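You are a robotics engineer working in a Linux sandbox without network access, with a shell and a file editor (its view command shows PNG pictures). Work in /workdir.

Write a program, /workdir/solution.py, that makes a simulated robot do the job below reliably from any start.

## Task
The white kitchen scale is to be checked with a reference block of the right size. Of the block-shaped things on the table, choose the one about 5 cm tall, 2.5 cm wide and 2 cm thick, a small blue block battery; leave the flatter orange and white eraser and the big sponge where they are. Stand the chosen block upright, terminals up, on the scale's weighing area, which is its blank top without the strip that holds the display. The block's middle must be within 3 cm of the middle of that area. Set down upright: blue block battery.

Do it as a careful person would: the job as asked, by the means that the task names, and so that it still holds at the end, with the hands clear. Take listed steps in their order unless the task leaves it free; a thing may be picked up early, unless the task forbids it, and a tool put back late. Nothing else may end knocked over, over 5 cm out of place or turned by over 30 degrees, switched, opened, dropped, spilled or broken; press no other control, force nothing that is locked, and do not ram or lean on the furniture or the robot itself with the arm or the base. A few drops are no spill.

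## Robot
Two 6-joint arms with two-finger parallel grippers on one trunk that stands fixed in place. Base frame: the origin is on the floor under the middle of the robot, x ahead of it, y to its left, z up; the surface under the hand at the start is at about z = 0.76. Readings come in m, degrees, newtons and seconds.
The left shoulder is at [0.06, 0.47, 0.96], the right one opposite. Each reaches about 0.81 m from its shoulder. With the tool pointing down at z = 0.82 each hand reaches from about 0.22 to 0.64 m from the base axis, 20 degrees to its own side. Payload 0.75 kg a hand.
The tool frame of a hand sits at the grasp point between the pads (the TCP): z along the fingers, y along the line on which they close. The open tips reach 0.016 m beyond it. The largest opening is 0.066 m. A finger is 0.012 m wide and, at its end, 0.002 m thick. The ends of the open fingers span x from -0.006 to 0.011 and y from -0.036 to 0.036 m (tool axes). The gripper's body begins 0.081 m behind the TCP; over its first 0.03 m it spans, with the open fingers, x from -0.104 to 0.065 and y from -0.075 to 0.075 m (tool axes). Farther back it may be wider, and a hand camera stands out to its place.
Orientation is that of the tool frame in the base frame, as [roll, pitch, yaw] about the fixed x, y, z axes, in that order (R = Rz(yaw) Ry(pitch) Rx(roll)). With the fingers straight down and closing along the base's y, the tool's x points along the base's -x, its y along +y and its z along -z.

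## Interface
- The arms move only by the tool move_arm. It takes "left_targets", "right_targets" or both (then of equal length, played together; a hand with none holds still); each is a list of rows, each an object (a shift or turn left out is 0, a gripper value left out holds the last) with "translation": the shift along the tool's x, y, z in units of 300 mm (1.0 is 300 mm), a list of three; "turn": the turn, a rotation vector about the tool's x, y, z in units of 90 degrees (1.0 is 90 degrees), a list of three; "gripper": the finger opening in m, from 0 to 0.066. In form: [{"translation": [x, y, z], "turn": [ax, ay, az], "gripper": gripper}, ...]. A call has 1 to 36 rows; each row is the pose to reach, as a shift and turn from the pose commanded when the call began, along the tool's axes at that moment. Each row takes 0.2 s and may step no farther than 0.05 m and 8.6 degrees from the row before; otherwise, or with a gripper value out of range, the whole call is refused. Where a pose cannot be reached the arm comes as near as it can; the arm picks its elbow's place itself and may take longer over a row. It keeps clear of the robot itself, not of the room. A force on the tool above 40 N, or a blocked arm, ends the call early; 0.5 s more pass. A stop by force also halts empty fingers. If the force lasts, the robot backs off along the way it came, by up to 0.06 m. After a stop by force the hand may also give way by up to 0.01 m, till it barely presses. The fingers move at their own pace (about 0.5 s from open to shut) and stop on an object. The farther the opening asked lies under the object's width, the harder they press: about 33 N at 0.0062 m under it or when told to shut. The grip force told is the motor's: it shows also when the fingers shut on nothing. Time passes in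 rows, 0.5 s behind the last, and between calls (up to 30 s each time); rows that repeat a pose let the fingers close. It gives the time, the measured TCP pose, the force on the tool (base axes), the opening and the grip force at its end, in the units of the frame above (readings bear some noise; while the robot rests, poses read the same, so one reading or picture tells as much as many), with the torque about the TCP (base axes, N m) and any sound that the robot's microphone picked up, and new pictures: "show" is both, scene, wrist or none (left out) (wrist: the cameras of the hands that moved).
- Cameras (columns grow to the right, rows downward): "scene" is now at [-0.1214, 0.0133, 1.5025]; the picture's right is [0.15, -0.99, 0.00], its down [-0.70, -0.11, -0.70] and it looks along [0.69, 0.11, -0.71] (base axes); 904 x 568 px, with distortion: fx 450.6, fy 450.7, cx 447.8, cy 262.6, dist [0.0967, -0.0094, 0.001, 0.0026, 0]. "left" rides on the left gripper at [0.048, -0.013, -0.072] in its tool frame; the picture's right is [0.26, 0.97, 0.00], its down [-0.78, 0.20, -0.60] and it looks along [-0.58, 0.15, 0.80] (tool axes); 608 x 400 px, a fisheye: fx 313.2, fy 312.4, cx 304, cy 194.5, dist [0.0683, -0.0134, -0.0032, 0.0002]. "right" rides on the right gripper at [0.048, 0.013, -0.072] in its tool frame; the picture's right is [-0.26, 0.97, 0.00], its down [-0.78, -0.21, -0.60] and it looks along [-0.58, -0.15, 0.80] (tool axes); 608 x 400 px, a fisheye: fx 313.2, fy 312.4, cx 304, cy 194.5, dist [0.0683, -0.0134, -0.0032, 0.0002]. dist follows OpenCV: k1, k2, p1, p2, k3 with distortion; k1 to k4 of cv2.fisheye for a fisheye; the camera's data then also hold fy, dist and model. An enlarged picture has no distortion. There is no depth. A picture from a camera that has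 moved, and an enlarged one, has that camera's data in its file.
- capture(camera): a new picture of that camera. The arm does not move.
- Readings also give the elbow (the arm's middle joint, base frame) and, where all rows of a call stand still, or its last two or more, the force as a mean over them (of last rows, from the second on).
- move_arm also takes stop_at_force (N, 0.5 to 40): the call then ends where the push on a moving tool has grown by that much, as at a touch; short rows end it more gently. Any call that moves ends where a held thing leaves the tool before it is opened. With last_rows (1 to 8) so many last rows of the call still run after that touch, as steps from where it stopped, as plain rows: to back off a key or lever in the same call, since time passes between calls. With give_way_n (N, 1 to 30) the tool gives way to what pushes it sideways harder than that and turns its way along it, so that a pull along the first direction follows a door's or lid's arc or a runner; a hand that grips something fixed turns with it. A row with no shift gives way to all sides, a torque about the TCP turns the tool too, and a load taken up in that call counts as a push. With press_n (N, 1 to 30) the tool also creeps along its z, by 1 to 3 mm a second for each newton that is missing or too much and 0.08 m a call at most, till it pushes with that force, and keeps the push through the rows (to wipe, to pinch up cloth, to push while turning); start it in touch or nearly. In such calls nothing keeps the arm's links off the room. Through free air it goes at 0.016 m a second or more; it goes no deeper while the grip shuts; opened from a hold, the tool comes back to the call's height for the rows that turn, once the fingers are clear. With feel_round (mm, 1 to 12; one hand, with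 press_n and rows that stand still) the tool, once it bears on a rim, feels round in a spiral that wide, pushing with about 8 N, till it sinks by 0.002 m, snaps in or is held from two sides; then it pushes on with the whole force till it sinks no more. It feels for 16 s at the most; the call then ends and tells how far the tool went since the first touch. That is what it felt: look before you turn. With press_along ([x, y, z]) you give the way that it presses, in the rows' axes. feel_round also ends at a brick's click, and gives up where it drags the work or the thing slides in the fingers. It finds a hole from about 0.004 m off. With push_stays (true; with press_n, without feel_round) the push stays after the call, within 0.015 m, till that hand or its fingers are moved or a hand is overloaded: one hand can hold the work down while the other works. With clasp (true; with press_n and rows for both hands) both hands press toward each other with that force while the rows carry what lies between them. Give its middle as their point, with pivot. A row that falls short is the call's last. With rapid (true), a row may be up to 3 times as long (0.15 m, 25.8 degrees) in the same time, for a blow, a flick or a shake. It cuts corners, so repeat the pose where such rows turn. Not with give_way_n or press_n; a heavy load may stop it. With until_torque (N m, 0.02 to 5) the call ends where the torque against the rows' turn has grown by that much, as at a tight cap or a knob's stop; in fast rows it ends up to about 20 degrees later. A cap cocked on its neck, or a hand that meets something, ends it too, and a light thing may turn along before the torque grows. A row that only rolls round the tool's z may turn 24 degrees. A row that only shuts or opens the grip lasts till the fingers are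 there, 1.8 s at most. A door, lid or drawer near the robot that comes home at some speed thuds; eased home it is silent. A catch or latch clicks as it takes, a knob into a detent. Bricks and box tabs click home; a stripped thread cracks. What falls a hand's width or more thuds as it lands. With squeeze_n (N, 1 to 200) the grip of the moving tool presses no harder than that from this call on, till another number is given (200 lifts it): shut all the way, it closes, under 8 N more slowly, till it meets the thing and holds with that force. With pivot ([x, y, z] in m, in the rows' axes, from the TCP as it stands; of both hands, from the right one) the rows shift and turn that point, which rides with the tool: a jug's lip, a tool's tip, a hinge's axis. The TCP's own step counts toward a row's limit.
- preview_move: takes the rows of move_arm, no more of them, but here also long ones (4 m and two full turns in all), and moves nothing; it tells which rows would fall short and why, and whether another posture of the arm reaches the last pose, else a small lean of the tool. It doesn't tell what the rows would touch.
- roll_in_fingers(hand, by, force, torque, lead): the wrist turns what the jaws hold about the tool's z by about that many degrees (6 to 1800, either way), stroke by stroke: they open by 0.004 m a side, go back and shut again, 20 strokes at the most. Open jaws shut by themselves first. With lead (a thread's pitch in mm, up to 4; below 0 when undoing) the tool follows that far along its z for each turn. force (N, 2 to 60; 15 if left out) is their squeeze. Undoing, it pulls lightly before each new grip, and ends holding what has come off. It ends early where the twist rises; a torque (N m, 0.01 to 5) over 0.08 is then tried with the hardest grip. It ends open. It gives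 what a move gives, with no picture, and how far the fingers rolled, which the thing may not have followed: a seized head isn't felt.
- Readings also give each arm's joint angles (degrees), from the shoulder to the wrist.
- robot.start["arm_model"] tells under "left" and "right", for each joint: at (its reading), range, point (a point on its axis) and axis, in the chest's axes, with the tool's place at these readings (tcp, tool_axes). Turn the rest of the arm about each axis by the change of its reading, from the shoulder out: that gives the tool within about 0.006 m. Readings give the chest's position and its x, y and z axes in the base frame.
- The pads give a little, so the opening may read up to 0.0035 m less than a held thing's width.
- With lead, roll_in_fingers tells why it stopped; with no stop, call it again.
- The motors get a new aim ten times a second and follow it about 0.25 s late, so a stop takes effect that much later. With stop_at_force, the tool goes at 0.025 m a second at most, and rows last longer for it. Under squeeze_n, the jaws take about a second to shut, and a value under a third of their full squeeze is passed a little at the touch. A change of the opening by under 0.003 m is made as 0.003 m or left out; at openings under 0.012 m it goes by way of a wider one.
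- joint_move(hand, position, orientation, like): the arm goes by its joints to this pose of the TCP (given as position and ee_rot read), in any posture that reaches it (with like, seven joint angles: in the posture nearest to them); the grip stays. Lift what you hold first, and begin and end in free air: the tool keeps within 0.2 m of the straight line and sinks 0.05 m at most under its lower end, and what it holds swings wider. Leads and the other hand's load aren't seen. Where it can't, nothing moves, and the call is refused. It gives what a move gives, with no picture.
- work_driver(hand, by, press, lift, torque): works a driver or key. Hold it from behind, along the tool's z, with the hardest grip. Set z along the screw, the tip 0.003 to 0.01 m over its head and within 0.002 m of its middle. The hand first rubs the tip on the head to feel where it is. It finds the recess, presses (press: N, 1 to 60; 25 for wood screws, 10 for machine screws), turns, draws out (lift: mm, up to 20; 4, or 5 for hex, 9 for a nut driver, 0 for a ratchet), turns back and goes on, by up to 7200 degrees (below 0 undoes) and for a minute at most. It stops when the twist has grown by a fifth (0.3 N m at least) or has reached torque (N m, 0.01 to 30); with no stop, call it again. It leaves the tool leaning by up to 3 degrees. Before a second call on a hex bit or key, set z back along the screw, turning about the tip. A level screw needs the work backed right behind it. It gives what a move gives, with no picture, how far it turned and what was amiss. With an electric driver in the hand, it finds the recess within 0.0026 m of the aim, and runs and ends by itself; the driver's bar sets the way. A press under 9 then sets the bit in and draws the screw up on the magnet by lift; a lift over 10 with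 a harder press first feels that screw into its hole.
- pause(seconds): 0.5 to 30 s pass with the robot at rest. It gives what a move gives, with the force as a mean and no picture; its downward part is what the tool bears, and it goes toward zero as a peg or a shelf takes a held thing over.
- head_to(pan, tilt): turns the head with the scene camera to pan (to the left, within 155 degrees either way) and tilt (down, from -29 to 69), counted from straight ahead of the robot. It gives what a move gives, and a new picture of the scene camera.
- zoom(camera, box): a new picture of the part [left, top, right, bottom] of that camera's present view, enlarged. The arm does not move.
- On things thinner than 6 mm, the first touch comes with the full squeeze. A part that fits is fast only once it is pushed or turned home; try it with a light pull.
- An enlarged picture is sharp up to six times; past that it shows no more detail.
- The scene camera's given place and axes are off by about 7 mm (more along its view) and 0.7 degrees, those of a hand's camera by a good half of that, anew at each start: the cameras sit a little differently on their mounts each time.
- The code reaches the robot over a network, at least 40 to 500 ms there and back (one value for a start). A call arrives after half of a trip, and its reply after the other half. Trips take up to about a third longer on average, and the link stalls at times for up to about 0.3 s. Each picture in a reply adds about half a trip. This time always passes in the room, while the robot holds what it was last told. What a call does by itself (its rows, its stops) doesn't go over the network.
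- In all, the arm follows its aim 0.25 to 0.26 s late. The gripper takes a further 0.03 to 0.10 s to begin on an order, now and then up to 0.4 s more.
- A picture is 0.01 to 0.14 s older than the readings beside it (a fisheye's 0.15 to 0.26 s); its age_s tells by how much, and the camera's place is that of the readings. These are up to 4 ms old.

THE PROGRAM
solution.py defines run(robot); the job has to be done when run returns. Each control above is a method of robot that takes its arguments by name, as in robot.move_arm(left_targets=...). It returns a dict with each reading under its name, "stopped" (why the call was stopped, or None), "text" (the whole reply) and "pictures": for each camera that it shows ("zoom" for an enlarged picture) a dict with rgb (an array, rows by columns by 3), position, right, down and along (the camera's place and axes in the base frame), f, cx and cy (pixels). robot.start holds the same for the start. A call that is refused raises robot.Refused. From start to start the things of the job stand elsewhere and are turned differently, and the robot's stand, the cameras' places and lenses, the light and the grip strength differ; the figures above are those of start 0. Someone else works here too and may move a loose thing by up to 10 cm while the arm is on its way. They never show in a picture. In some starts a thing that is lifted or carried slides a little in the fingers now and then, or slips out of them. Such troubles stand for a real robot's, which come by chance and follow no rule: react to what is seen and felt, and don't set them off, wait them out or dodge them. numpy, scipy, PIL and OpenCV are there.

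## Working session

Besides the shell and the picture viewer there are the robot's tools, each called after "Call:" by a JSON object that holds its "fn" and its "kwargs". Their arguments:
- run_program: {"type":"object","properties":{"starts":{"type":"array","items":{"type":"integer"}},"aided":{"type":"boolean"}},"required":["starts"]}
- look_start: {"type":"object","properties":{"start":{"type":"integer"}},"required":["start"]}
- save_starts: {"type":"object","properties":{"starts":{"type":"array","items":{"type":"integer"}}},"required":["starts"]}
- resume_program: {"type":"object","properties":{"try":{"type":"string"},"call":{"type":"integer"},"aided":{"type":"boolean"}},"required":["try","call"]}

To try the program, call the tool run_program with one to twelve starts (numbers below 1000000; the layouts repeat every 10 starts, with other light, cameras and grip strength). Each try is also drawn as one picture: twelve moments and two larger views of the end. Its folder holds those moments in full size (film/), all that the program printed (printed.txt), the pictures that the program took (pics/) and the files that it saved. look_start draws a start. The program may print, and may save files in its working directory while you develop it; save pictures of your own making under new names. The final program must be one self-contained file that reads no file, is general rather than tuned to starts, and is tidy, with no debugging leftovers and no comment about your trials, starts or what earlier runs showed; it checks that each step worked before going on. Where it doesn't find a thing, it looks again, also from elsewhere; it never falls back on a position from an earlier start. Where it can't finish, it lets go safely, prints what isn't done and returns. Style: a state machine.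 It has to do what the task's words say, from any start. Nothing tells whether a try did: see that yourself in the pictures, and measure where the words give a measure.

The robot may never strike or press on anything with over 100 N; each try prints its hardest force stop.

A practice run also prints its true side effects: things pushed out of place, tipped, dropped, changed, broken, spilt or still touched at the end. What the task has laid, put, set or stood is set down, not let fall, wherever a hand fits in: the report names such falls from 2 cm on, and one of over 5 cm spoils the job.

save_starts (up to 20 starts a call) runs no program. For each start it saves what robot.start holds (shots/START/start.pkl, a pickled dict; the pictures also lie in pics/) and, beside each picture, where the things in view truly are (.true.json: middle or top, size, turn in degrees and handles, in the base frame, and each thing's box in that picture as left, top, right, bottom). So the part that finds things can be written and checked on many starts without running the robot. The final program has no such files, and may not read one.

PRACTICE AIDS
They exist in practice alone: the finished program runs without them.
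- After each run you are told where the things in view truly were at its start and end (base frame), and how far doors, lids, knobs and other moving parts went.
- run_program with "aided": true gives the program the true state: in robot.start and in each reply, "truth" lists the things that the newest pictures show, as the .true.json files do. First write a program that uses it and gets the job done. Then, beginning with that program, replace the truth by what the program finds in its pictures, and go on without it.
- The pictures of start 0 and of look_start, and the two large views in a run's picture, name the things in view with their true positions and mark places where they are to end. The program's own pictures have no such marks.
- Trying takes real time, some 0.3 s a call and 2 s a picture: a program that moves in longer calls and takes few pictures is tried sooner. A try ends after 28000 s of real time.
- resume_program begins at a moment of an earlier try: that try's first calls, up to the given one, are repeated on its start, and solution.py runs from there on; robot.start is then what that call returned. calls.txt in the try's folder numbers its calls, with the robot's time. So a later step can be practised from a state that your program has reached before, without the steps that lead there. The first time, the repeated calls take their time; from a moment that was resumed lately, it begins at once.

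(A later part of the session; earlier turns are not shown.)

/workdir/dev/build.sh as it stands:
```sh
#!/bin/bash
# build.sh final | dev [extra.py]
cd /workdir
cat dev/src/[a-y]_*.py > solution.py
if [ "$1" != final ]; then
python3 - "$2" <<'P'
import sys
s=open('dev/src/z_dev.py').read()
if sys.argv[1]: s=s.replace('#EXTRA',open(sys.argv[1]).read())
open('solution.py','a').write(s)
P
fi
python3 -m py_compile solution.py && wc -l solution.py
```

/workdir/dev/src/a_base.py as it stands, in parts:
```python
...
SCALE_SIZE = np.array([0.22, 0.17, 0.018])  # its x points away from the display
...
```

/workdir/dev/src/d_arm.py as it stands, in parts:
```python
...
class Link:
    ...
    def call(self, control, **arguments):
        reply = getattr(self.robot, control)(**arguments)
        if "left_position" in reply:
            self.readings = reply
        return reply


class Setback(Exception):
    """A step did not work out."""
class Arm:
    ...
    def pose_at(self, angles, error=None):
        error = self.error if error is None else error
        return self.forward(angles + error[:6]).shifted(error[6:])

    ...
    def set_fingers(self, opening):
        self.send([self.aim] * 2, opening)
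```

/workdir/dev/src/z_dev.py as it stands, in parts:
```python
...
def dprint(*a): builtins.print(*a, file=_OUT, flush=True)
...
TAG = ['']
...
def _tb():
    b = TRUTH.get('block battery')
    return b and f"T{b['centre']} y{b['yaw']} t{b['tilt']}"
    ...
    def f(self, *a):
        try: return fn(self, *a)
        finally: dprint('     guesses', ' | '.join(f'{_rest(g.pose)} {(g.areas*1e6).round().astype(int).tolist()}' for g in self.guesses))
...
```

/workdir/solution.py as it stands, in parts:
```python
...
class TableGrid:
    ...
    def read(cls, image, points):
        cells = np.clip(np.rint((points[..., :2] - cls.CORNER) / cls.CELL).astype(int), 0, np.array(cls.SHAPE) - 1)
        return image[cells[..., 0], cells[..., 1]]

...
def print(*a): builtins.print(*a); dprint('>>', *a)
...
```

Call:
{"fn": "run_program", "kwargs": {"starts": [50,51,52,53], "aided": true}}

```text
start 50: the program ran to its end; ended at 73 s after 57 calls; force stops 0; side effects: none; picture: runs/022_start50/film.png
truly, at the start (base frame, m): block battery middle [0.379, 0.098, 0.784], turned -36.0 degrees; kitchen scale pan top [0.438, -0.05, 0.778], turned -90.0 degrees; pencil eraser middle [0.37, 0.23, 0.766], turned -90.0 degrees; sponge middle [0.43, 0.35, 0.776]; teddy card middle [0.588, 0.261, 0.762], turned -92.0 degrees; battery card middle [0.589, 0.292, 0.762], turned -91.0 degrees; tomato card middle [0.622, 0.258, 0.762], turned -105.0 degrees; kitchen scale tare button middle [0.334, -0.105, 0.779], slid to -0.0 (shut 0.0, open 0.002); kitchen scale middle [0.42, -0.05, 0.769], turned -90.0 degrees; banana peel card middle [0.595, -0.025, 0.762], turned -59.0 degrees; cigarette end card middle [0.725, 0.23, 0.762], turned -121.0 degrees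; green recycling bin middle [0.775, 0.297, 0.785], turned -139.0 degrees; cracked cup card middle [0.625, -0.095, 0.762], turned -89.0 degrees
truly, at the end (base frame, m): block battery middle [0.442, -0.046, 0.802], turned -50.0 degrees; kitchen scale pan top [0.438, -0.05, 0.778], turned -90.0 degrees; sponge middle [0.43, 0.35, 0.776]; pencil eraser middle [0.37, 0.23, 0.766], turned -90.0 degrees; battery card middle [0.589, 0.292, 0.762], turned -91.0 degrees; kitchen scale tare button middle [0.334, -0.105, 0.779], slid to -0.0 (shut 0.0, open 0.002); apple core card middle [0.6, -0.3, 0.762], turned -82.0 degrees; teddy card middle [0.588, 0.261, 0.762], turned -92.0 degrees; tomato card middle [0.622, 0.258, 0.762], turned -105.0 degrees; fish bone card middle [0.671, -0.426, 0.763], turned -83.0 degrees; plaster card middle [0.671, -0.475, 0.763], turned -89.0 degrees
truly, parts that move: kitchen scale tare button slides from 0 (shut) to 2 (open) mm: -0 at the start, -0 to -0 on the way, -0 at the end
Setback in calibrate: the scale has been moved
Done: the battery stands 4 mm from the middle of the weighing area.

start 51: the program ran to its end; ended at 103 s after 66 calls; force stops 0; side effects: none; picture: runs/022_start51/film.png
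truly, at the start (base frame, m): block battery middle [0.42, 0.166, 0.784], turned 85.0 degrees; kitchen scale pan top [0.438, -0.05, 0.778], turned -90.0 degrees; pencil eraser middle [0.37, 0.23, 0.766], turned -90.0 degrees; sponge middle [0.43, 0.35, 0.776]; teddy card middle [0.588, 0.261, 0.762], turned -92.0 degrees; battery card middle [0.589, 0.292, 0.762], turned -91.0 degrees; tomato card middle [0.622, 0.258, 0.762], turned -105.0 degrees; kitchen scale tare button middle [0.334, -0.105, 0.779], slid to -0.0 (shut 0.0, open 0.002); kitchen scale middle [0.42, -0.05, 0.769], turned -90.0 degrees; cigarette end card middle [0.725, 0.23, 0.762], turned -121.0 degrees; banana peel card middle [0.595, -0.025, 0.762], turned -59.0 degrees; green recycling bin middle [0.775, 0.297, 0.785], turned -139.0 degrees; cracked cup card middle [0.625, -0.095, 0.762], turned -89.0 degrees; light bulb card middle [0.59, -0.165, 0.762], turned -57.0 degrees
truly, at the end (base frame, m): block battery middle [0.441, -0.049, 0.802], turned 71.0 degrees; kitchen scale pan top [0.438, -0.05, 0.778], turned -90.0 degrees; sponge middle [0.43, 0.35, 0.776]; pencil eraser middle [0.37, 0.23, 0.766], turned -90.0 degrees; kitchen scale tare button middle [0.334, -0.105, 0.779], slid to -0.0 (shut 0.0, open 0.002); battery card middle [0.589, 0.292, 0.762], turned -91.0 degrees; apple core card middle [0.6, -0.3, 0.762], turned -82.0 degrees; teddy card middle [0.588, 0.261, 0.762], turned -92.0 degrees; tomato card middle [0.622, 0.258, 0.762], turned -105.0 degrees; fish bone card middle [0.671, -0.426, 0.763], turned -83.0 degrees; plaster card middle [0.671, -0.475, 0.763], turned -89.0 degrees; bottle card middle [0.635, -0.235, 0.762], turned -119.0 degrees; paint tin card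 middle [0.671, -0.524, 0.763], turned -83.0 degrees
truly, parts that move: kitchen scale tare button slides from 0 (shut) to 2 (open) mm: -0 at the start, -0 to -0 on the way, -0 at the end
Setback in carry: stopped in row 5 (left hand): the held thing left the tool; the commanded pose is now the measured one
Setback in set_down: staged
Not done: the battery has not been stood on the scale's weighing area; set_down: staged

start 52: the program ran to its end; ended at 77 s after 48 calls; force stops 0; side effects: none; picture: runs/022_start52/film.png
truly, at the start (base frame, m): block battery middle [0.507, 0.115, 0.784], turned -164.0 degrees; kitchen scale pan top [0.438, -0.15, 0.778], turned -90.0 degrees; pencil eraser middle [0.37, 0.13, 0.766], turned -90.0 degrees; kitchen scale tare button middle [0.334, -0.205, 0.779], slid to -0.0 (shut 0.0, open 0.002); sponge middle [0.43, 0.25, 0.776]; kitchen scale middle [0.42, -0.15, 0.769], turned -90.0 degrees; teddy card middle [0.588, 0.161, 0.762], turned -92.0 degrees; battery card middle [0.589, 0.192, 0.762], turned -91.0 degrees; tomato card middle [0.622, 0.158, 0.762], turned -105.0 degrees; banana peel card middle [0.595, -0.125, 0.762], turned -59.0 degrees; light bulb card middle [0.59, -0.265, 0.762], turned -57.0 degrees; cracked cup card middle [0.625, -0.195, 0.762], turned -89.0 degrees
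truly, at the end (base frame, m): block battery middle [0.442, -0.154, 0.802], turned 130.0 degrees; kitchen scale pan top [0.438, -0.15, 0.778], turned -90.0 degrees; sponge middle [0.43, 0.25, 0.776]; kitchen scale tare button middle [0.334, -0.205, 0.779], slid to -0.0 (shut 0.0, open 0.002); kitchen scale middle [0.42, -0.15, 0.769], turned -90.0 degrees; apple core card middle [0.6, -0.4, 0.762], turned -82.0 degrees; pencil eraser middle [0.37, 0.13, 0.766], turned -90.0 degrees; light bulb card middle [0.59, -0.265, 0.762], turned -57.0 degrees; bottle card middle [0.635, -0.335, 0.762], turned -119.0 degrees; battery card middle [0.589, 0.192, 0.762], turned -91.0 degrees
truly, parts that move: kitchen scale tare button slides from 0 (shut) to 2 (open) mm: -0 at the start, -0 to -0 on the way, -0 at the end
Done: the battery stands 6 mm from the middle of the weighing area.

start 53: the program ran to its end; ended at 90 s after 63 calls; force stops 0; side effects: none; picture: runs/022_start53/film.png
truly, at the start (base frame, m): block battery middle [0.37, 0.125, 0.784], turned 49.0 degrees; kitchen scale pan top [0.438, -0.05, 0.778], turned -90.0 degrees; pencil eraser middle [0.37, 0.23, 0.766], turned -90.0 degrees; sponge middle [0.43, 0.35, 0.776]; kitchen scale tare button middle [0.334, -0.105, 0.779], slid to -0.0 (shut 0.0, open 0.002); kitchen scale middle [0.42, -0.05, 0.769], turned -90.0 degrees; teddy card middle [0.588, 0.261, 0.762], turned -92.0 degrees; battery card middle [0.589, 0.292, 0.762], turned -91.0 degrees; tomato card middle [0.622, 0.258, 0.762], turned -105.0 degrees; banana peel card middle [0.595, -0.025, 0.762], turned -59.0 degrees
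truly, at the end (base frame, m): block battery middle [0.442, -0.046, 0.802], turned -11.0 degrees; kitchen scale pan top [0.438, -0.05, 0.778], turned -90.0 degrees; sponge middle [0.43, 0.35, 0.776]; pencil eraser middle [0.37, 0.23, 0.766], turned -90.0 degrees; battery card middle [0.589, 0.292, 0.762], turned -91.0 degrees; kitchen scale tare button middle [0.334, -0.105, 0.779], slid to -0.0 (shut 0.0, open 0.002); apple core card middle [0.6, -0.3, 0.762], turned -82.0 degrees; teddy card middle [0.588, 0.261, 0.762], turned -92.0 degrees; tomato card middle [0.622, 0.258, 0.762], turned -105.0 degrees; fish bone card middle [0.671, -0.427, 0.763], turned -83.0 degrees; plaster card middle [0.671, -0.476, 0.763], turned -89.0 degrees; bottle card middle [0.635, -0.235, 0.762], turned -119.0 degrees
truly, parts that move: kitchen scale tare button slides from 0 (shut) to 2 (open) mm: -0 at the start, -0 to -0 on the way, -0 at the end
Done: the battery stands 6 mm from the middle of the weighing area.
```

```bash
cd /workdir; python3 dev/sum.py 022; grep goal runs/022_start52/out.txt
```

```text
== 022_start50
   STAGED scale1
  judge 6.0 [381, 99, 783] x-36 z[-0.01, -0.0, 1.0] T[0.379, 0.098, 0.784] y-36.0 t0
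   >> Setback in calibrate: the scale has been moved
  judge 18.0 [381, 99, 783] x-36 z[-0.01, -0.0, 1.0] T[0.379, 0.098, 0.784] y-36.0 t0
  grip right [63, 71, 37, -6, 49, 8] tilt 23 cam-low w 26 at [0. 0. 3.] 0.0256 [0.38, 0.099, 0.784] y-36.0 t0
   [51, 50, 70, -8, 38, 13] touch want 802 got 802 9 steps Fz [5, 5, 8, 11, 3] T[0.442, -0.046, 0.802] y-51.0 t1
  judge 70.4 [443, -43, 801] x-50 z[-0.01, 0.0, 1.0] T[0.442, -0.046, 0.802] y-50.0 t0
   >> Done: the battery stands 4 mm from the middle of the weighing area.
   surv judg plan cali reco with surv judg plan cali plan appr line clos grip carr carr set_ with surv judg fini
== 022_start51
   STAGED giveup
  judge 6.5 [414, 151, 783] x84 z[-0.0, -0.0, 1.0] T[0.42, 0.166, 0.784] y85.0 t0
  grip left [-48, 61, 58, 19, 82, 38] tilt 30 mount-low w 17 at [0. 0. 3.] 0.0165 [0.422, 0.166, 0.784] y83.0 t1
   >> Setback in carry: stopped in row 5 (left hand): the held thing left the tool; the commanded pose is now the measured one
  judge 47.1 [405, 181, 773] x-1 z[-0.52, -0.85, 0.0] T[0.408, 0.193, 0.773] y20.0 t90
  grip left [-55, 59, 72, 37, 77, -136] tilt 45 cam-low w 17 at [ 7.1  0.  10.1] 0.0164 [0.408, 0.194, 0.773] y-107.0 t90
   >> Setback in set_down: staged
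   >> Not done: the battery has not been stood on the scale's weighing area; set_down: staged
   [-40, 69, 40, -52, 62, -92] touch want 812 got 815 8 steps Fz [4, 5, 5, 7, 2] T[0.441, -0.049, 0.802] y71.0 t1
   surv judg plan cali plan appr line clos grip carr reco with surv judg plan appr line clos grip carr carr put_ with give
== 022_start52
   STAGED scale2
  judge 6.6 [500, 103, 783] x-168 z[0.0, 0.01, 1.0] T[0.507, 0.115, 0.784] y-164.0 t0
  grip left [-51, 60, 69, 57, 47, -110] tilt 45 cam-low w 17 at [3.5 0.  6.5] 0.0164 [0.506, 0.109, 0.784] y-168.0 t1
   [-60, 76, 28, 11, 33, -22] touch want 807 got 811 8 steps Fz [5, 4, 6, 9, 2] T[0.441, -0.153, 0.804] y130.0 t8
  judge 74.2 [437, -165, 801] x129 z[0.0, 0.01, 1.0] T[0.442, -0.154, 0.802] y130.0 t0
   >> Done: the battery stands 6 mm from the middle of the weighing area.
   surv judg plan cali plan appr line clos grip carr carr set_ with surv judg fini
== 022_start53
   STAGED unsure
  judge 5.9 [371, 117, 783] x50 z[0.0, 0.0, 1.0] T[0.37, 0.125, 0.784] y49.0 t0
  grip right [66, 70, 45, -21, 30, 25] tilt 37 cam-low w 17 at [0. 0. 3.] 0.0163 [0.372, 0.124, 0.784] y49.0 t0
   [61, 56, 63, -47, 54, 92] touch want 802 got 803 11 steps Fz [6, 7, 9, 11, 6] T[0.441, -0.046, 0.802] y-11.0 t1
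  judge 64.1 [443, -55, 801] x-9 z[-0.0, -0.0, 1.0] T[0.442, -0.046, 0.802] y-11.0 t0
  judge 78.7 [443, -55, 801] x-9 z[-0.0, -0.0, 1.0] T[0.442, -0.046, 0.802] y-11.0 t0
   >> Done: the battery stands 6 mm from the middle of the weighing area.
   surv judg plan cali plan appr line clos grip carr carr set_ with surv judg plan appr judg fini
   goal [463, -91, 801] x160 z[0.0, 0.0, 1.0]
   goal [433, -161, 801] x130 z[0.0, 0.0, 1.0]
```

```bash
cd /workdir; grep -A14 "^\[grip" runs/022_start52/out.txt | cut -c1-190 | grep "fit\|touch"; cat > dev/x_edge.py <<'P'
def prepare(job):
    job.link.call('head_to', pan=0, tilt=50)
    rng = np.random.default_rng(int(abs(job.link.robot.start['left_position'][0]) * 1e5))
    off = rng.uniform(-0.003, 0.012); done = []
    for arm in job.arms:
        def follow(path, opening=None, arm=arm, f=arm.follow):
            if TAG[0] == 'carry' and len(path) > 8 and not done:
                done.append(1)
                fine = np.array([a + s * (b - a) for a, b in zip(path[:-1], path[1:]) for s in np.arange(0, 1, .1)])
                y = (arm.pose_at(fine) @ job.held).at[:, 1]
                k = np.abs(y - (job.scale.at[1] + SCALE_SIZE[1] / 2 + off)).argmin()
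                f(np.r_[path[:k // 10 + 1], fine[k:k + 1]])
                arm.set_fingers(0.05); job.held = None
                dprint('STAGED drop at edge %+.0f' % (off * 1e3), _tb())
                raise Setback('staged')
            return f(path, opening)
        arm.follow = follow
P
dev/build.sh dev dev/x_edge.py
```

```text
     fit bat d=[-0.2 -0.1  0.2] [-0.5  0.3 -0.6] seen 1.00 m 0.94 -> [502, 102, 815] x-169 z[-0.0, 0.03, 1.0] T[0.504, 0.112, 0.818] y-167.0 t1
     fit mir d=[-2.2 -1.1  1.3] [ 1.1 -4.3  0.4] seen 1.00 m 0.99 -> [500, 101, 816] x-168 z[-0.08, -0.0, 1.0] 
     fit bat d=[-1.5  1.4 -2. ] [-3.6 -2.5 -0.1] seen 1.00 m 0.82 -> [431, -157, 817] x128 z[-0.05, 0.06, 1.0] T[0.439, -0.148, 0.819] y130.0 t6
     fit mir d=[-2.3  1.7 -2.1] [-6.9 -5.8  0.2] seen 1.00 m 1.00 -> [430, -157, 817] x128 z[-0.1, 0.12, 0.99] 
     touch want 807 got 811 [813.2, 810.4, 809.8, 807.6, 807.6, 807.5, 807.4, 807.5] Fz [5, 4, 6, 9, 2] T[0.441, -0.153, 0.804] y130.0 t8
     fit bat d=[-1.4  1.5 -2.3] [-3.5 -2.5 -0.1] seen 1.00 m 0.82 -> [433, -163, 802] x128 z[-0.06, 0.08, 0.99] T[0.441, -0.153, 0.804] y130.0 t8
     fit mir d=[-2.2  1.9 -2.4] [-6.8 -5.8  0.3] seen 1.00 m 1.00 -> [433, -162, 802] x128 z[-0.11, 0.14, 0.98] 
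1464 solution.py
```

Call:
{"fn": "run_program", "kwargs": {"starts": [60,61,62,64,67,68], "aided": true}}

```text
start 60: the program ran to its end; ended at 132 s after 96 calls; force stops 0; side effects: none; picture: runs/023_start60/film.png
truly, at the start (base frame, m): block battery middle [0.379, 0.098, 0.784], turned -36.0 degrees; kitchen scale pan top [0.438, -0.05, 0.778], turned -90.0 degrees; kitchen scale tare button middle [0.334, -0.105, 0.779], slid to -0.0 (shut 0.0, open 0.002); pencil eraser middle [0.37, 0.23, 0.766], turned -90.0 degrees; kitchen scale middle [0.42, -0.05, 0.769], turned -90.0 degrees; sponge middle [0.43, 0.35, 0.776]; light bulb card middle [0.59, -0.165, 0.762], turned -57.0 degrees; teddy card middle [0.588, 0.261, 0.762], turned -92.0 degrees; banana peel card middle [0.595, -0.025, 0.762], turned -59.0 degrees; battery card middle [0.589, 0.292, 0.762], turned -91.0 degrees; cracked cup card middle [0.625, -0.095, 0.762], turned -89.0 degrees; apple core card middle [0.6, -0.3, 0.762], turned -82.0 degrees; tomato card middle [0.622, 0.258, 0.762], turned -105.0 degrees; bottle card middle [0.635, -0.235, 0.762], turned -119.0 degrees
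truly, at the end (base frame, m): block battery middle [0.441, -0.05, 0.802], turned 171.0 degrees; kitchen scale pan top [0.438, -0.05, 0.778], turned -90.0 degrees; sponge middle [0.43, 0.35, 0.776]; pencil eraser middle [0.37, 0.23, 0.766], turned -90.0 degrees; battery card middle [0.589, 0.292, 0.762], turned -91.0 degrees; kitchen scale tare button middle [0.334, -0.105, 0.779], slid to -0.0 (shut 0.0, open 0.002); apple core card middle [0.6, -0.3, 0.762], turned -82.0 degrees; teddy card middle [0.588, 0.261, 0.762], turned -92.0 degrees; tomato card middle [0.622, 0.258, 0.762], turned -105.0 degrees; fish bone card middle [0.671, -0.427, 0.763], turned -83.0 degrees; plaster card middle [0.671, -0.476, 0.763], turned -89.0 degrees
truly, parts that move: kitchen scale tare button slides from 0 (shut) to 2 (open) mm: -0 at the start, -0 to -0 on the way, -0 at the end
Setback in carry: staged
Setback in line_up: the hand camera does not see the battery where it was
Done: the battery stands 3 mm from the middle of the weighing area.

start 61: the program ran to its end; ended at 195 s after 115 calls; force stops 0; side effects: none; picture: runs/023_start61/film.png
truly, at the start (base frame, m): block battery middle [0.42, 0.166, 0.784], turned 85.0 degrees; kitchen scale pan top [0.438, -0.05, 0.778], turned -90.0 degrees; pencil eraser middle [0.37, 0.23, 0.766], turned -90.0 degrees; sponge middle [0.43, 0.35, 0.776]; kitchen scale tare button middle [0.334, -0.105, 0.779], slid to -0.0 (shut 0.0, open 0.002); kitchen scale middle [0.42, -0.05, 0.769], turned -90.0 degrees; teddy card middle [0.588, 0.261, 0.762], turned -92.0 degrees; battery card middle [0.589, 0.292, 0.762], turned -91.0 degrees; tomato card middle [0.622, 0.258, 0.762], turned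 -105.0 degrees; light bulb card middle [0.59, -0.165, 0.762], turned -57.0 degrees; banana peel card middle [0.595, -0.025, 0.762], turned -59.0 degrees; cigarette end card middle [0.725, 0.23, 0.762], turned -121.0 degrees
truly, at the end (base frame, m): block battery middle [0.447, -0.051, 0.802], turned -90.0 degrees; kitchen scale pan top [0.438, -0.05, 0.778], turned -90.0 degrees; sponge middle [0.43, 0.35, 0.776]; pencil eraser middle [0.37, 0.23, 0.766], turned -90.0 degrees; kitchen scale tare button middle [0.334, -0.105, 0.779], slid to -0.0 (shut 0.0, open 0.002); battery card middle [0.589, 0.292, 0.762], turned -91.0 degrees; apple core card middle [0.6, -0.3, 0.762], turned -82.0 degrees; teddy card middle [0.588, 0.261, 0.762], turned -92.0 degrees; tomato card middle [0.622, 0.258, 0.762], turned -105.0 degrees; fish bone card middle [0.671, -0.426, 0.763], turned -83.0 degrees; plaster card middle [0.671, -0.475, 0.763], turned -89.0 degrees
truly, parts that move: kitchen scale tare button slides from 0 (shut) to 2 (open) mm: -0 at the start, -0 to -0 on the way, -0 at the end
Setback in carry: staged
Done: the battery stands 8 mm from the middle of the weighing area.

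start 62: the program ran to its end; ended at 145 s after 100 calls; force stops 0; side effects: none; picture: runs/023_start62/film.png
truly, at the start (base frame, m): block battery middle [0.507, 0.115, 0.784], turned -164.0 degrees; kitchen scale pan top [0.438, -0.15, 0.778], turned -90.0 degrees; kitchen scale tare button middle [0.334, -0.205, 0.779], slid to -0.0 (shut 0.0, open 0.002); kitchen scale middle [0.42, -0.15, 0.769], turned -90.0 degrees; pencil eraser middle [0.37, 0.13, 0.766], turned -90.0 degrees; banana peel card middle [0.595, -0.125, 0.762], turned -59.0 degrees; light bulb card middle [0.59, -0.265, 0.762], turned -57.0 degrees; cracked cup card middle [0.625, -0.195, 0.762], turned -89.0 degrees; sponge middle [0.43, 0.25, 0.776]; bottle card middle [0.635, -0.335, 0.762], turned -119.0 degrees; score card middle [0.65, 0.65, 0.76], its own corners [[0.608, 0.711, 0.76], [0.617, 0.584, 0.76], [0.692, 0.589, 0.76], [0.683, 0.716, 0.76]], 100% lying open; teddy card middle [0.588, 0.161, 0.762], turned -92.0 degrees; toothbrush card middle [0.685, -0.255, 0.762], turned -99.0 degrees; apple core card middle [0.6, -0.4, 0.762], turned -82.0 degrees
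truly, at the end (base frame, m): block battery middle [0.44, -0.141, 0.802], turned 40.0 degrees; kitchen scale pan top [0.438, -0.15, 0.778], turned -90.0 degrees; sponge middle [0.43, 0.25, 0.776]; kitchen scale tare button middle [0.334, -0.205, 0.779], slid to -0.0 (shut 0.0, open 0.002); kitchen scale middle [0.42, -0.15, 0.769], turned -90.0 degrees; apple core card middle [0.6, -0.4, 0.762], turned -82.0 degrees; pencil eraser middle [0.37, 0.13, 0.766], turned -90.0 degrees; light bulb card middle [0.59, -0.265, 0.762], turned -57.0 degrees; bottle card middle [0.635, -0.335, 0.762], turned -119.0 degrees; battery card middle [0.589, 0.192, 0.762], turned -91.0 degrees
truly, parts that move: kitchen scale tare button slides from 0 (shut) to 2 (open) mm: -0 at the start, -0 to -0 on the way, -0 at the end
Setback in carry: staged
Setback in approach: the battery seems to have been moved
Done: the battery stands 9 mm from the middle of the weighing area.

start 64: the program ran to its end; ended at 211 s after 145 calls; force stops 0; side effects: none; picture: runs/023_start64/film.png
truly, at the start (base frame, m): block battery middle [0.365, 0.121, 0.784], turned -11.0 degrees; kitchen scale pan top [0.488, -0.05, 0.778], turned -90.0 degrees; kitchen scale tare button middle [0.384, -0.105, 0.779], slid to -0.0 (shut 0.0, open 0.002); kitchen scale middle [0.47, -0.05, 0.769], turned -90.0 degrees; pencil eraser middle [0.42, 0.23, 0.766], turned -90.0 degrees; sponge middle [0.48, 0.35, 0.776]; light bulb card middle [0.64, -0.165, 0.762], turned -57.0 degrees; banana peel card middle [0.645, -0.025, 0.762], turned -59.0 degrees; teddy card middle [0.638, 0.261, 0.762], turned -92.0 degrees; cracked cup card middle [0.675, -0.095, 0.762], turned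 -89.0 degrees; battery card middle [0.639, 0.292, 0.762], turned -91.0 degrees; apple core card middle [0.65, -0.3, 0.762], turned -82.0 degrees; bottle card middle [0.685, -0.235, 0.762], turned -119.0 degrees; tomato card middle [0.672, 0.258, 0.762], turned -105.0 degrees
truly, at the end (base frame, m): block battery middle [0.493, -0.05, 0.802], turned -20.0 degrees; kitchen scale pan top [0.488, -0.05, 0.778], turned -90.0 degrees; sponge middle [0.48, 0.35, 0.776]; pencil eraser middle [0.42, 0.23, 0.766], turned -90.0 degrees; kitchen scale tare button middle [0.384, -0.105, 0.779], slid to -0.0 (shut 0.0, open 0.002); battery card middle [0.639, 0.292, 0.762], turned -91.0 degrees; teddy card middle [0.638, 0.261, 0.762], turned -92.0 degrees; apple core card middle [0.65, -0.3, 0.762], turned -82.0 degrees
truly, parts that move: kitchen scale tare button slides from 0 (shut) to 2 (open) mm: -0 at the start, -0 to -0 on the way, -0 at the end
Setback in carry: stopped in row 5 (right hand): the held thing left the tool; the commanded pose is now the measured one
Setback in carry: staged
Done: the battery stands 3 mm from the middle of the weighing area.

start 67: the program ran to its end; ended at 160 s after 118 calls; force stops 0; side effects: none; picture: runs/023_start67/film.png
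truly, at the start (base frame, m): block battery middle [0.506, 0.204, 0.784], turned -19.0 degrees; kitchen scale pan top [0.438, -0.1, 0.778], turned -90.0 degrees; kitchen scale tare button middle [0.334, -0.155, 0.779], slid to -0.0 (shut 0.0, open 0.002); kitchen scale middle [0.42, -0.1, 0.769], turned -90.0 degrees; pencil eraser middle [0.37, 0.18, 0.766], turned -90.0 degrees; sponge middle [0.43, 0.3, 0.776]; banana peel card middle [0.595, -0.075, 0.762], turned -59.0 degrees; light bulb card middle [0.59, -0.215, 0.762], turned -57.0 degrees; cracked cup card middle [0.625, -0.145, 0.762], turned -89.0 degrees; teddy card middle [0.588, 0.211, 0.762], turned -92.0 degrees; battery card middle [0.589, 0.242, 0.762], turned -91.0 degrees; tomato card middle [0.622, 0.208, 0.762], turned -105.0 degrees; bottle card middle [0.635, -0.285, 0.762], turned -119.0 degrees; toothbrush card middle [0.685, -0.205, 0.762], turned -99.0 degrees; apple core card middle [0.6, -0.35, 0.762], turned -82.0 degrees
truly, at the end (base frame, m): block battery middle [0.437, -0.103, 0.802], turned 160.0 degrees; kitchen scale pan top [0.438, -0.1, 0.778], turned -90.0 degrees; sponge middle [0.43, 0.3, 0.776]; pencil eraser middle [0.37, 0.18, 0.766], turned -90.0 degrees; kitchen scale tare button middle [0.334, -0.155, 0.779], slid to -0.0 (shut 0.0, open 0.002); apple core card middle [0.6, -0.35, 0.762], turned -82.0 degrees; battery card middle [0.589, 0.242, 0.762], turned -91.0 degrees; kitchen scale middle [0.42, -0.1, 0.769], turned -90.0 degrees; teddy card middle [0.588, 0.211, 0.762], turned -92.0 degrees; light bulb card middle [0.59, -0.215, 0.762], turned -57.0 degrees; bottle card middle [0.635, -0.285, 0.762], turned -119.0 degrees; fish bone card middle [0.671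, -0.477, 0.763], turned -83.0 degrees
truly, parts that move: kitchen scale tare button slides from 0 (shut) to 2 (open) mm: -0 at the start, -0 to -0 on the way, -0 at the end
Setback in carry: staged
Done: the battery stands 3 mm from the middle of the weighing area.

start 68: the program ran to its end; ended at 107 s after 76 calls; force stops 0; side effects: none; picture: runs/023_start68/film.png
truly, at the start (base frame, m): block battery middle [0.494, 0.203, 0.784], turned 155.0 degrees; kitchen scale pan top [0.438, -0.05, 0.778], turned -90.0 degrees; sponge middle [0.43, 0.35, 0.776]; pencil eraser middle [0.37, 0.23, 0.766], turned -90.0 degrees; kitchen scale tare button middle [0.334, -0.105, 0.779], slid to -0.0 (shut 0.0, open 0.002); kitchen scale middle [0.42, -0.05, 0.769], turned -90.0 degrees; battery card middle [0.589, 0.292, 0.762], turned -91.0 degrees; teddy card middle [0.588, 0.261, 0.762], turned -92.0 degrees; tomato card middle [0.622, 0.258, 0.762], turned -105.0 degrees; cigarette end card middle [0.725, 0.23, 0.762], turned -121.0 degrees; banana peel card middle [0.595, -0.025, 0.762], turned -59.0 degrees
truly, at the end (base frame, m): block battery middle [0.441, -0.054, 0.802], turned 90.0 degrees; kitchen scale pan top [0.438, -0.05, 0.778], turned -90.0 degrees; sponge middle [0.43, 0.35, 0.776]; pencil eraser middle [0.37, 0.23, 0.766], turned -90.0 degrees; battery card middle [0.589, 0.292, 0.762], turned -91.0 degrees; kitchen scale tare button middle [0.334, -0.105, 0.779], slid to -0.0 (shut 0.0, open 0.002); apple core card middle [0.6, -0.3, 0.762], turned -83.0 degrees; teddy card middle [0.588, 0.261, 0.762], turned -92.0 degrees; tomato card middle [0.622, 0.258, 0.762], turned -105.0 degrees; fish bone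 card middle [0.671, -0.426, 0.763], turned -83.0 degrees; plaster card middle [0.671, -0.475, 0.763], turned -89.0 degrees; bottle card middle [0.635, -0.235, 0.762], turned -119.0 degrees
truly, parts that move: kitchen scale tare button slides from 0 (shut) to 2 (open) mm: -0 at the start, -0 to -0 on the way, -0 at the end
Setback in carry: stopped in row 9 (left hand): the held thing left the tool; the commanded pose is now the measured one
Done: the battery stands 4 mm from the middle of the weighing area.
```

```bash
cd /workdir; V=g python3 dev/sum.py 023
```

```text
== 023_start60
  judge 5.5 [380, 94, 783] x-36 z[0.0, 0.01, 1.0] T[0.379, 0.098, 0.784] y-36.0 t0
  grip right [63, 72, 34, -5, 50, 8] tilt 22 cam-low w 26 at [0. 0. 3.] 0.0254 [0.379, 0.099, 0.784] y-36.0 t0
   STAGED drop at edge +6 T[0.429, 0.08, 0.769] y62.0 t90
   >> Setback in carry: staged
  judge 43.1 [433, 75, 768] x62 z[-0.88, 0.47, 0.0] T[0.429, 0.08, 0.769] y62.0 t90
   >> Setback in line_up: the hand camera does not see the battery where it was
  judge 74.9 [489, 78, 768] x63 z[-0.89, 0.46, 0.0] T[0.485, 0.083, 0.769] y62.0 t90
  grip left [-44, 54, 75, 21, 25, 140] tilt 30 mount-low w 26 at [  0.  -12.1  10. ] 0.0257 [0.486, 0.081, 0.769] y62.0 t90
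   [-38, 66, 55, -77, 54, 105] touch want 808 got 811 9 steps Fz [7, 10, 10, 10, 5] T[0.441, -0.05, 0.802] y171.0 t0
   guesses up801 [-10, 228, 218, 41] | edge791 [208, 185, 181, 219]
  judge 129.5 [445, -55, 801] x171 z[0.0, 0.0, 1.0] T[0.441, -0.05, 0.802] y171.0 t0
   >> Done: the battery stands 3 mm from the middle of the weighing area.
   surv judg plan cali plan appr line clos grip carr carr reco with surv judg plan cali plan appr line reco with surv judg plan appr line clos grip carr carr set_ with surv judg fini
== 023_start61
  judge 6.7 [413, 164, 783] x85 z[-0.0, -0.0, 1.0] T[0.42, 0.166, 0.784] y85.0 t0
  grip left [-48, 61, 57, 18, 84, 40] tilt 30 mount-low w 17 at [0. 0. 3.] 0.0165 [0.422, 0.166, 0.784] y84.0 t0
   STAGED drop at edge -3 T[0.429, 0.084, 0.769] y39.0 t90
   >> Setback in carry: staged
  judge 60.7 [422, 80, 768] x39 z[-0.63, 0.78, 0.0] T[0.429, 0.084, 0.769] y39.0 t90
  grip left [-45, 58, 58, -4, 63, 5] tilt 0 mount-low w 26 at [  0. -10.   3.] 0.0255 [0.43, 0.085, 0.769] y39.0 t90
   [-44, 53, 65, -3, 62, 75] touch want 778 got 779 8 steps Fz [2, 6, 7, 12, 3] T[0.419, 0.104, 0.769] y-31.0 t90
  judge 130.1 [411, 100, 768] x-31 z[0.51, 0.86, -0.0] T[0.419, 0.104, 0.769] y-31.0 t90
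  grip left [-27, 59, 70, -55, 65, -58] tilt 45 mount-low w 26 at [ 0.  -9.9 12.9] 0.0255 [0.419, 0.103, 0.769] y-30.0 t90
   [-65, 66, 43, 45, 60, -88] touch want 813 got 811 10 steps Fz [4, 6, 8, 8, 4] T[0.446, -0.051, 0.803] y-90.0 t3
  judge 191.8 [438, -53, 801] x-92 z[-0.0, 0.01, 1.0] T[0.447, -0.051, 0.802] y-90.0 t0
   >> Done: the battery stands 8 mm from the middle of the weighing area.
   surv judg plan cali plan appr line clos grip carr carr reco with surv judg plan appr line clos grip carr carr set_ with surv judg plan appr line clos grip carr carr set_ with surv judg fini
== 023_start62
   guesses up783 [85, 200, 202, 51] | edge773 [218, 245, 252, 218]
  judge 6.2 [495, 112, 783] x-166 z[-0.0, 0.01, 1.0] T[0.507, 0.115, 0.784] y-164.0 t0
   guesses up783 [165, 328, 336, 114] | edge773 [429, 498, 516, 429]
  grip left [-51, 60, 70, 58, 48, -112] tilt 45 cam-low w 17 at [0. 0. 3.] 0.0165 [0.507, 0.117, 0.784] y-164.0 t0
   STAGED drop at edge +10 T[0.438, 0.024, 0.769] y2.0 t90
   >> Setback in carry: staged
   guesses edge773 [62, 204, 51, 213] | flat768 [273, 74, 274, 80]
  judge 52.5 [425, 24, 773] x10 z[-0.01, -1.0, 0.0] T[0.438, 0.024, 0.769] y2.0 t90
   guesses edge773 [404, 513, 366, 564] | flat768 [575, 112, 465, 283]
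   >> Setback in approach: the battery seems to have been moved
   guesses edge773 [66, 213, 57, 212] | flat768 [268, 74, 274, 80]
  judge 79.1 [425, 24, 773] x7 z[-0.02, -1.0, 0.0] T[0.438, 0.024, 0.769] y2.0 t90
   guesses edge773 [625, 725, 580, 773] | flat768 [604, 112, 571, 191]
  judge 89.1 [428, 23, 768] x2 z[0.04, -1.0, -0.0] T[0.438, 0.024, 0.769] y2.0 t90
   guesses edge773 [1172, 1222, 1084, 1321] | flat768 [946, 152, 870, 308]
  grip right [44, 63, 57, 42, 42, 97] tilt 38 mount-low w 26 at [ 0.  11.1 11.5] 0.0253 [0.435, 0.024, 0.769] y2.0 t90
   [60, 62, 57, -49, 87, 120] touch want 809 got 800 13 steps Fz [4, 8, 10, 10, 5] T[0.44, -0.141, 0.803] y40.0 t2
  judge 142.9 [432, -142, 801] x40 z[-0.0, 0.01, 1.0] T[0.44, -0.141, 0.802] y40.0 t0
   >> Done: the battery stands 9 mm from the middle of the weighing area.
   surv judg plan cali plan appr line clos grip carr carr reco with surv judg plan cali plan appr reco with surv judg plan appr judg plan appr line clos grip carr carr set_ with surv judg fini
== 023_start64
   guesses up783 [212, 268, 337, 89] | edge773 [324, 371, 350, 350]
  judge 5.8 [356, 126, 783] x-10 z[-0.0, -0.0, 1.0] T[0.365, 0.121, 0.784] y-11.0 t0
   guesses up783 [715, 671, 964, 223] | edge773 [1031, 1169, 1114, 1157]
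  grip right [60, 72, 38, 16, 42, -26] tilt 30 cam-low w 26 at [0. 0. 3.] 0.0254 [0.364, 0.121, 0.784] y-10.0 t1
   >> Setback in carry: stopped in row 5 (right hand): the held thing left the tool; the commanded pose is now the measured one
   guesses flat768 [280, 117, 329, 59] | edge773 [143, 242, 103, 281]
  judge 42.5 [342, 103, 768] x-11 z[-0.2, -0.98, -0.0] T[0.35, 0.095, 0.769] y-12.0 t90
   guesses flat768 [633, 206, 667, 134] | edge773 [680, 765, 628, 819]
  grip right [60, 63, 58, 17, 30, 152] tilt 30 mount-low w 26 at [ 0.  12.1 10. ] 0.0254 [0.351, 0.096, 0.769] y-12.0 t90
   STAGED drop at edge -3 T[0.403, 0.093, 0.773] y-61.0 t90
   >> Setback in carry: staged
   guesses edge773 [325, 151, 331, 238] | flat768 [495, 379, 467, 386]
  judge 86.0 [392, 100, 773] x66 z[0.6, -0.8, -0.0] T[0.403, 0.093, 0.773] y-61.0 t90
   guesses edge773 [375, 208, 378, 295] | flat768 [947, 660, 903, 661]
  grip left [-47, 57, 63, 2, 58, 6] tilt 0 mount-low w 17 at [-5.  0.  3.] 0.0166 [0.413, 0.107, 0.774] y-142.0 t90
   [-47, 50, 73, 2, 55, -76] touch want 783 got 785 6 steps Fz [4, 8, 9, 10, 5] T[0.391, 0.113, 0.773] y-53.0 t90
   guesses edge773 [70, 210, 180, 105] | up!783 [247, 253, 210, 294] | flat768 [551, 276, 446, 376]
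  judge 153.8 [380, 117, 773] x133 z[0.87, 0.5, -0.0] T[0.391, 0.113, 0.773] y-150.0 t90
   guesses edge773 [45, 399, 370, 113] | up!783 [567, 560, 515, 610] | flat768 [983, 622, 873, 759]
  grip left [-33, 67, 56, -37, 83, 131] tilt 45 cam-low w 17 at [-7.1  0.  10.1] 0.0164 [0.389, 0.115, 0.773] y-57.0 t90
   [-60, 66, 48, 46, 39, 113] touch want 814 got 818 8 steps Fz [4, 5, 8, 10, 5] T[0.491, -0.049, 0.804] y-20.0 t7
   guesses up801 [206, 291, 389, 59] | edge791 [267, 227, 248, 269]
  judge 209.3 [482, -40, 801] x-19 z[-0.0, -0.0, 1.0] T[0.493, -0.05, 0.802] y-20.0 t0
   >> Done: the battery stands 3 mm from the middle of the weighing area.
   surv judg plan cali plan appr line clos grip carr reco with surv judg plan appr line clos grip carr carr reco with surv judg plan cali plan appr line clos grip carr carr set_ with surv judg plan appr line clos grip carr carr set_ with surv judg fini
== 023_start67
   guesses up783 [134, 418, 357, 298] | flat768 [352, 457, 353, 454]
  judge 5.4 [507, 217, 783] x-19 z[-0.0, 0.0, 1.0] T[0.506, 0.204, 0.784] y-19.0 t0
   guesses up783 [191, 748, 501, 596] | flat768 [1341, 1377, 1374, 1418]
  grip left [-17, 62, 61, -41, 70, 114] tilt 38 cam-low w 26 at [0. 0. 3.] 0.0255 [0.506, 0.204, 0.784] y-20.0 t0
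   [-28, 61, 51, -16, 82, 127] touch want 791 got 794 8 steps Fz [3, 8, 8, 10, 3] T[0.48, 0.183, 0.785] y-62.0 t4
   guesses up783 [345, 463, 530, 102] | flat768 [297, 478, 408, 437]
  judge 72.7 [481, 195, 783] x-61 z[0.0, -0.0, 1.0] T[0.479, 0.182, 0.784] y-62.0 t0
   guesses up783 [801, 872, 1074, 212] | flat768 [743, 1078, 921, 990]
  grip left [-46, 54, 78, 52, 51, -108] tilt 37 cam-low w 26 at [0. 0. 3.] 0.0255 [0.481, 0.179, 0.784] y-63.0 t0
   STAGED drop at edge +7 T[0.453, 0.029, 0.773] y-133.0 t90
   >> Setback in carry: staged
  judge 109.6 [455, 39, 773] x-32 z[0.57, 0.82, -0.0] T[0.453, 0.029, 0.773] y-133.0 t90
  grip left [-35, 77, 32, -39, 78, -78] tilt 38 mount-low w 17 at [7.9 0.  9.1] 0.0163 [0.453, 0.028, 0.773] y139.0 t90
   [-66, 69, 44, 58, 44, -80] touch want 811 got 807 11 steps Fz [5, 6, 8, 10, 4] T[0.437, -0.103, 0.802] y160.0 t1
   guesses up801 [48, 269, 284, 72] | edge791 [227, 206, 202, 240]
  judge 158.5 [441, -92, 801] x159 z[-0.0, -0.0, 1.0] T[0.437, -0.103, 0.802] y160.0 t0
   >> Done: the battery stands 3 mm from the middle of the weighing area.
   surv judg plan cali plan appr line clos grip carr carr set_ with surv judg plan appr line clos grip carr carr reco with surv judg plan appr line clos grip carr carr set_ with surv judg fini
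== 023_start68
   guesses up783 [146, 397, 289, 281] | flat768 [318, 324, 311, 327]
  judge 5.9 [476, 194, 783] x155 z[-0.01, -0.0, 1.0] T[0.494, 0.203, 0.784] y155.0 t0
   guesses up783 [254, 999, 672, 790] | flat768 [1197, 1235, 1160, 1240]
  grip left [-19, 59, 66, -41, 65, 117] tilt 37 cam-low w 26 at [0. 0. 3.] 0.0254 [0.494, 0.203, 0.784] y155.0 t0
   >> Setback in carry: stopped in row 9 (left hand): the held thing left the tool; the commanded pose is now the measured one
   guesses flat768 [356, 276, 410, 215] | edge773 [237, 410, 292, 348]
  judge 48.5 [512, 124, 768] x-142 z[-0.61, 0.79, 0.0] T[0.529, 0.132, 0.769] y-142.0 t90
   guesses flat768 [709, 404, 776, 315] | edge773 [737, 918, 801, 842]
  grip left [-32, 53, 77, -26, 22, -139] tilt 30 mount-low w 26 at [ 0.  12.1 10. ] 0.0254 [0.531, 0.132, 0.769] y-142.0 t91
   [-70, 72, 45, 67, 60, -104] touch want 817 got 828 6 steps Fz [9, 10, 9, 7, 2] T[0.442, -0.054, 0.802] y90.0 t1
  judge 104.3 [425, -58, 801] x87 z[-0.01, 0.01, 1.0] T[0.441, -0.054, 0.802] y90.0 t0
   >> Done: the battery stands 4 mm from the middle of the weighing area.
   surv judg plan cali plan appr line clos grip carr carr reco with surv judg plan appr line clos grip carr carr set_ with surv judg fini
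```

```bash
cd /workdir; grep -m1 -A16 "^\[grip" runs/023_start67/out.txt | cut -c1-200; grep -m3 "tilt.*err" runs/023_start67/out.txt; grep -m1 scale runs/023_start67/out.txt
```

```text
[grip] t=30.9 cpu=0.6 left q=[-17, 62, 61, -41, 70, 114] gap=0.0255 bat=[507, 217, 783] x-19 z[-0.0, 0.0, 1.0] T[0.506, 0.204, 0.784] y-20.0 t0
     move n=3 z=818.5 e=[-0.8  0.8 -1.2] dq=[ 0.   0.   0.   0.4 -0.   0. ]
     fit bat d=[ 1.8  4.8 -8.6] [-17.6   6.9  -0.6] seen 1.00 m 0.79 -> [511, 222, 807] x-21 z[0.13, 0.31, 0.94] T[0.508, 0.21, 0.807] y-22.0 t22
     fit mir d=[ 1.2  2.8 -4.5] [ 2.6 -1.3 -0.1] seen 1.00 m 0.55 -> [510, 220, 811] x-20 z[-0.01, -0.03, 1.0] 
[carry] t=33.0 cpu=1.7 left q=[-17, 59, 61, -40, 72, 112] gap=0.0255 bat=[507, 217, 783] x-19 z[-0.0, 0.0, 1.0] T[0.508, 0.21, 0.807] y-22.0 t22
   goal [442, -88, 801] x30 z[0.0, 0.0, 1.0]
     move n=8 z=814.5 e=[ 0.4  0.8 -0.9] dq=[ 0.1  0.2 -0.   0.  -0.1 -0.1]
     fit bat d=[ 0.3  0.5 -0.2] [-2.   3.6 -0.4] seen 1.00 m 0.90 -> [487, 201, 806] x-60 z[0.09, 0.04, 1.0] T[0.48, 0.186, 0.805] y-62.0 t4
     fit mir d=[-0.3 -0.3 -0.9] [-1.6  2.5 -0.4] seen 1.00 m 0.89 -> [486, 201, 805] x-60 z[0.07, 0.04, 1.0] 
[carry] t=50.2 cpu=14.2 left q=[-28, 61, 51, -16, 82, 127] gap=0.0255 bat=[507, 217, 783] x-19 z[-0.0, 0.0, 1.0] T[0.481, 0.186, 0.805] y-62.0 t4
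   goal [486, 200, 783] x-60 z[0.0, 0.0, 1.0]
     move n=1 z=807.1 e=[ 0.2 -1.1  1.4] dq=[-0.1 -0.1  0.1 -0.1 -0.2 -0.1]
     touch want 791 got 794 [803.5, 799.1, 796.9, 791.7, 790.9, 790.9, 791.0, 790.9] Fz [3, 8, 8, 10, 3] T[0.48, 0.183, 0.785] y-62.0 t4
     fit bat d=[-0.6 -0.6 -3.4] [-3.3  5.4 -0.3] seen 1.00 m 0.84 -> [486, 197, 782] x-60 z[0.11, 0.07, 0.99] T[0.48, 0.183, 0.785] y-62.0 t4
     fit mir d=[ 0.  -0.3 -0.4] [-1.3  2.4 -0.3] seen 1.00 m 0.90 -> [486, 198, 785] x-60 z[0.06, 0.04, 1.0] 
[set_down] t=60.7 cpu=0.9 left q=[-28, 63, 52, -17, 80, 128] gap=0.0614 bat=[486, 200, 783] x-60 z[0.0, 0.0, 1.0] T[0.479, 0.182, 0.784] y-62.0 t0
     move n=6 z=854.7 e=[-0.1  0.8  0.4] dq=[ 0.1 -0.1  0.1  0.   0.   0.3]
   tilt 38 mount-low w 26 at [0. 0. 3.] err [0. 0. 0. 0. 0. 0.] [0. 0. 0.]
   tilt 38 cam-low w 26 at [0. 0. 3.] err [ 0.2 -1.1 -0.5 -0.8 -1.5 -0.6] [-2.5  5.6  0.3]
   tilt 38 cam-low w 26 at [0. 0. 3.] err [ 0.2 -0.5 -0.3  0.  -2.7 -0.9] [-7.8  9.   0. ]
   scale [424, -89, 776] x0 z[0.0, 0.0, 1.0] [0.42, -0.1, 0.769]
```

```bash
cd /workdir; dev/build.sh final; python3 - <<'P'
import ast,re,collections
s=open('solution.py').read(); t=ast.parse(s)
used=collections.Counter()
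for n in ast.walk(t):
    if isinstance(n,ast.Name) and isinstance(n.ctx,ast.Load): used[n.id]+=1
    if isinstance(n,ast.Attribute) and isinstance(n.ctx,ast.Load): used[n.attr]+=1
defs=set()
for n in ast.walk(t):
    if isinstance(n,(ast.FunctionDef,ast.ClassDef)): defs.add(n.name)
    if isinstance(n,ast.Name) and isinstance(n.ctx,ast.Store): defs.add(n.id)
    if isinstance(n,ast.Attribute) and isinstance(n.ctx,ast.Store): defs.add(n.attr)
    if isinstance(n,ast.arg): defs.add(n.arg)
    if isinstance(n,ast.alias): defs.add(n.asname or n.name)
print('unused',[d for d in defs if not used[d] and not d.startswith('_')])
print('long',[(i+1,len(l)) for i,l in enumerate(s.split('\n')) if len(l)>125])
print(re.findall(r'open\(|truth|pickle|trial|debug',s))
P
sed -n '/^# -* the job/,$p' solution.py | sed -n 1,75p
```

```text
1363 solution.py
unused []
long [(237, 127), (252, 130), (430, 130), (798, 126), (914, 127), (944, 128), (1275, 127), (1344, 126)]
[]
# ---------------------------------------------------------------- the job

def angle_between(a, b):
    return np.degrees(np.arccos(np.clip(unit(a) @ unit(b), -1, 1)))


def squared_up(held):
    """The battery's pose in the tool's axes once the fingers have pressed two of its faces flat."""
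    axis = held.axes[:, np.argmax(np.abs(held.axes[1]))]
    turn = np.cross(axis * np.sign(axis[1]), [0, 1, 0])
    return Pose(held.at, as_matrix(turn) @ held.axes)


class Job:
    """The state machine. Each state is a method that does one step, checks it and returns the next state."""
    HEAD_POSES = [(0, 50), (25, 45), (-25, 45), (0, 65)]
    FREE_AIR = TABLE_Z + 0.2
    ON_TARGET = 0.02
    SURE = 0.00008  # a certainty that needs no second look
    MAX_STEPS = 150
    MAX_SETBACKS = 12

    def __init__(self, robot):
        self.link = Link(robot)
        self.arms = [Arm(self.link, "left"), Arm(self.link, "right")]
        self.scene = self.scale = self.relief = self.planner = None
        self.guesses = []  # ways in which the battery may rest
        self.seen_close = False  # whether a hand camera has had a say in them
        self.battery = None  # as last found
        self.terminals, self.belief = UP, 0.0  # where they pointed at the last set-down, and how sure that was
        self.tolerance = 0.02  # how far the hand camera and the scene camera may disagree about it
        self.sighted = None  # as the working hand's camera has it
        self.suspects = []  # places where the battery may be
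        self.grasp = self.goal = None
        self.held = None  # the battery in the tool's axes, while it is in the hand
        self.at_grip = None  # takes the held battery from how it looks to how it is
        self.failures = []  # hand poses at which a grasp did not work out
        self.set_downs = 0
        self.troubles = (Setback, robot.Refused)
        self.failed = self.trouble = None  # the state of the last setback, and what went wrong

    def run(self):
        state, steps, setbacks = self.survey, 0, 0
        while state is not None:
            steps += 1
            if steps > self.MAX_STEPS:
                state, self.trouble = self.give_up, "it took too many steps"
            try:
                state = state()
            except self.troubles as trouble:
                self.failed, self.trouble = state, f"{state.__name__}: {trouble}"
                print("Setback in", self.trouble)
                setbacks += 1
                state = self.give_up if setbacks > self.MAX_SETBACKS else self.recover

    def new_planner(self):
        self.planner = Planner(self.arms, self.relief, self.scale, self.battery, stop_cost=1.0 + self.set_downs)

    def off_target(self, battery):
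        return norm((battery.at - pan_middle(self.scale))[:2])

    def in_place(self, battery):
        return self.off_target(battery) < self.ON_TARGET and angle_between(battery.axes[:, 2], UP) < 10

    # Looking

    def enlarge(self, point, half_height):
        """An enlarged scene picture that reaches so far above and below the point."""
        rows, columns = self.scene.light.shape
        middle = self.scene.project(point)
        half = half_height * self.scene.picture["f"] / norm(point - self.scene.camera.at) * np.array([columns / rows, 1])
        half = np.minimum(half, [columns / 2, rows / 2])
        middle = np.clip(middle, half, [columns, rows] - half)
        box = np.rint(np.r_[middle - half, middle + half]).astype(int).tolist()
```

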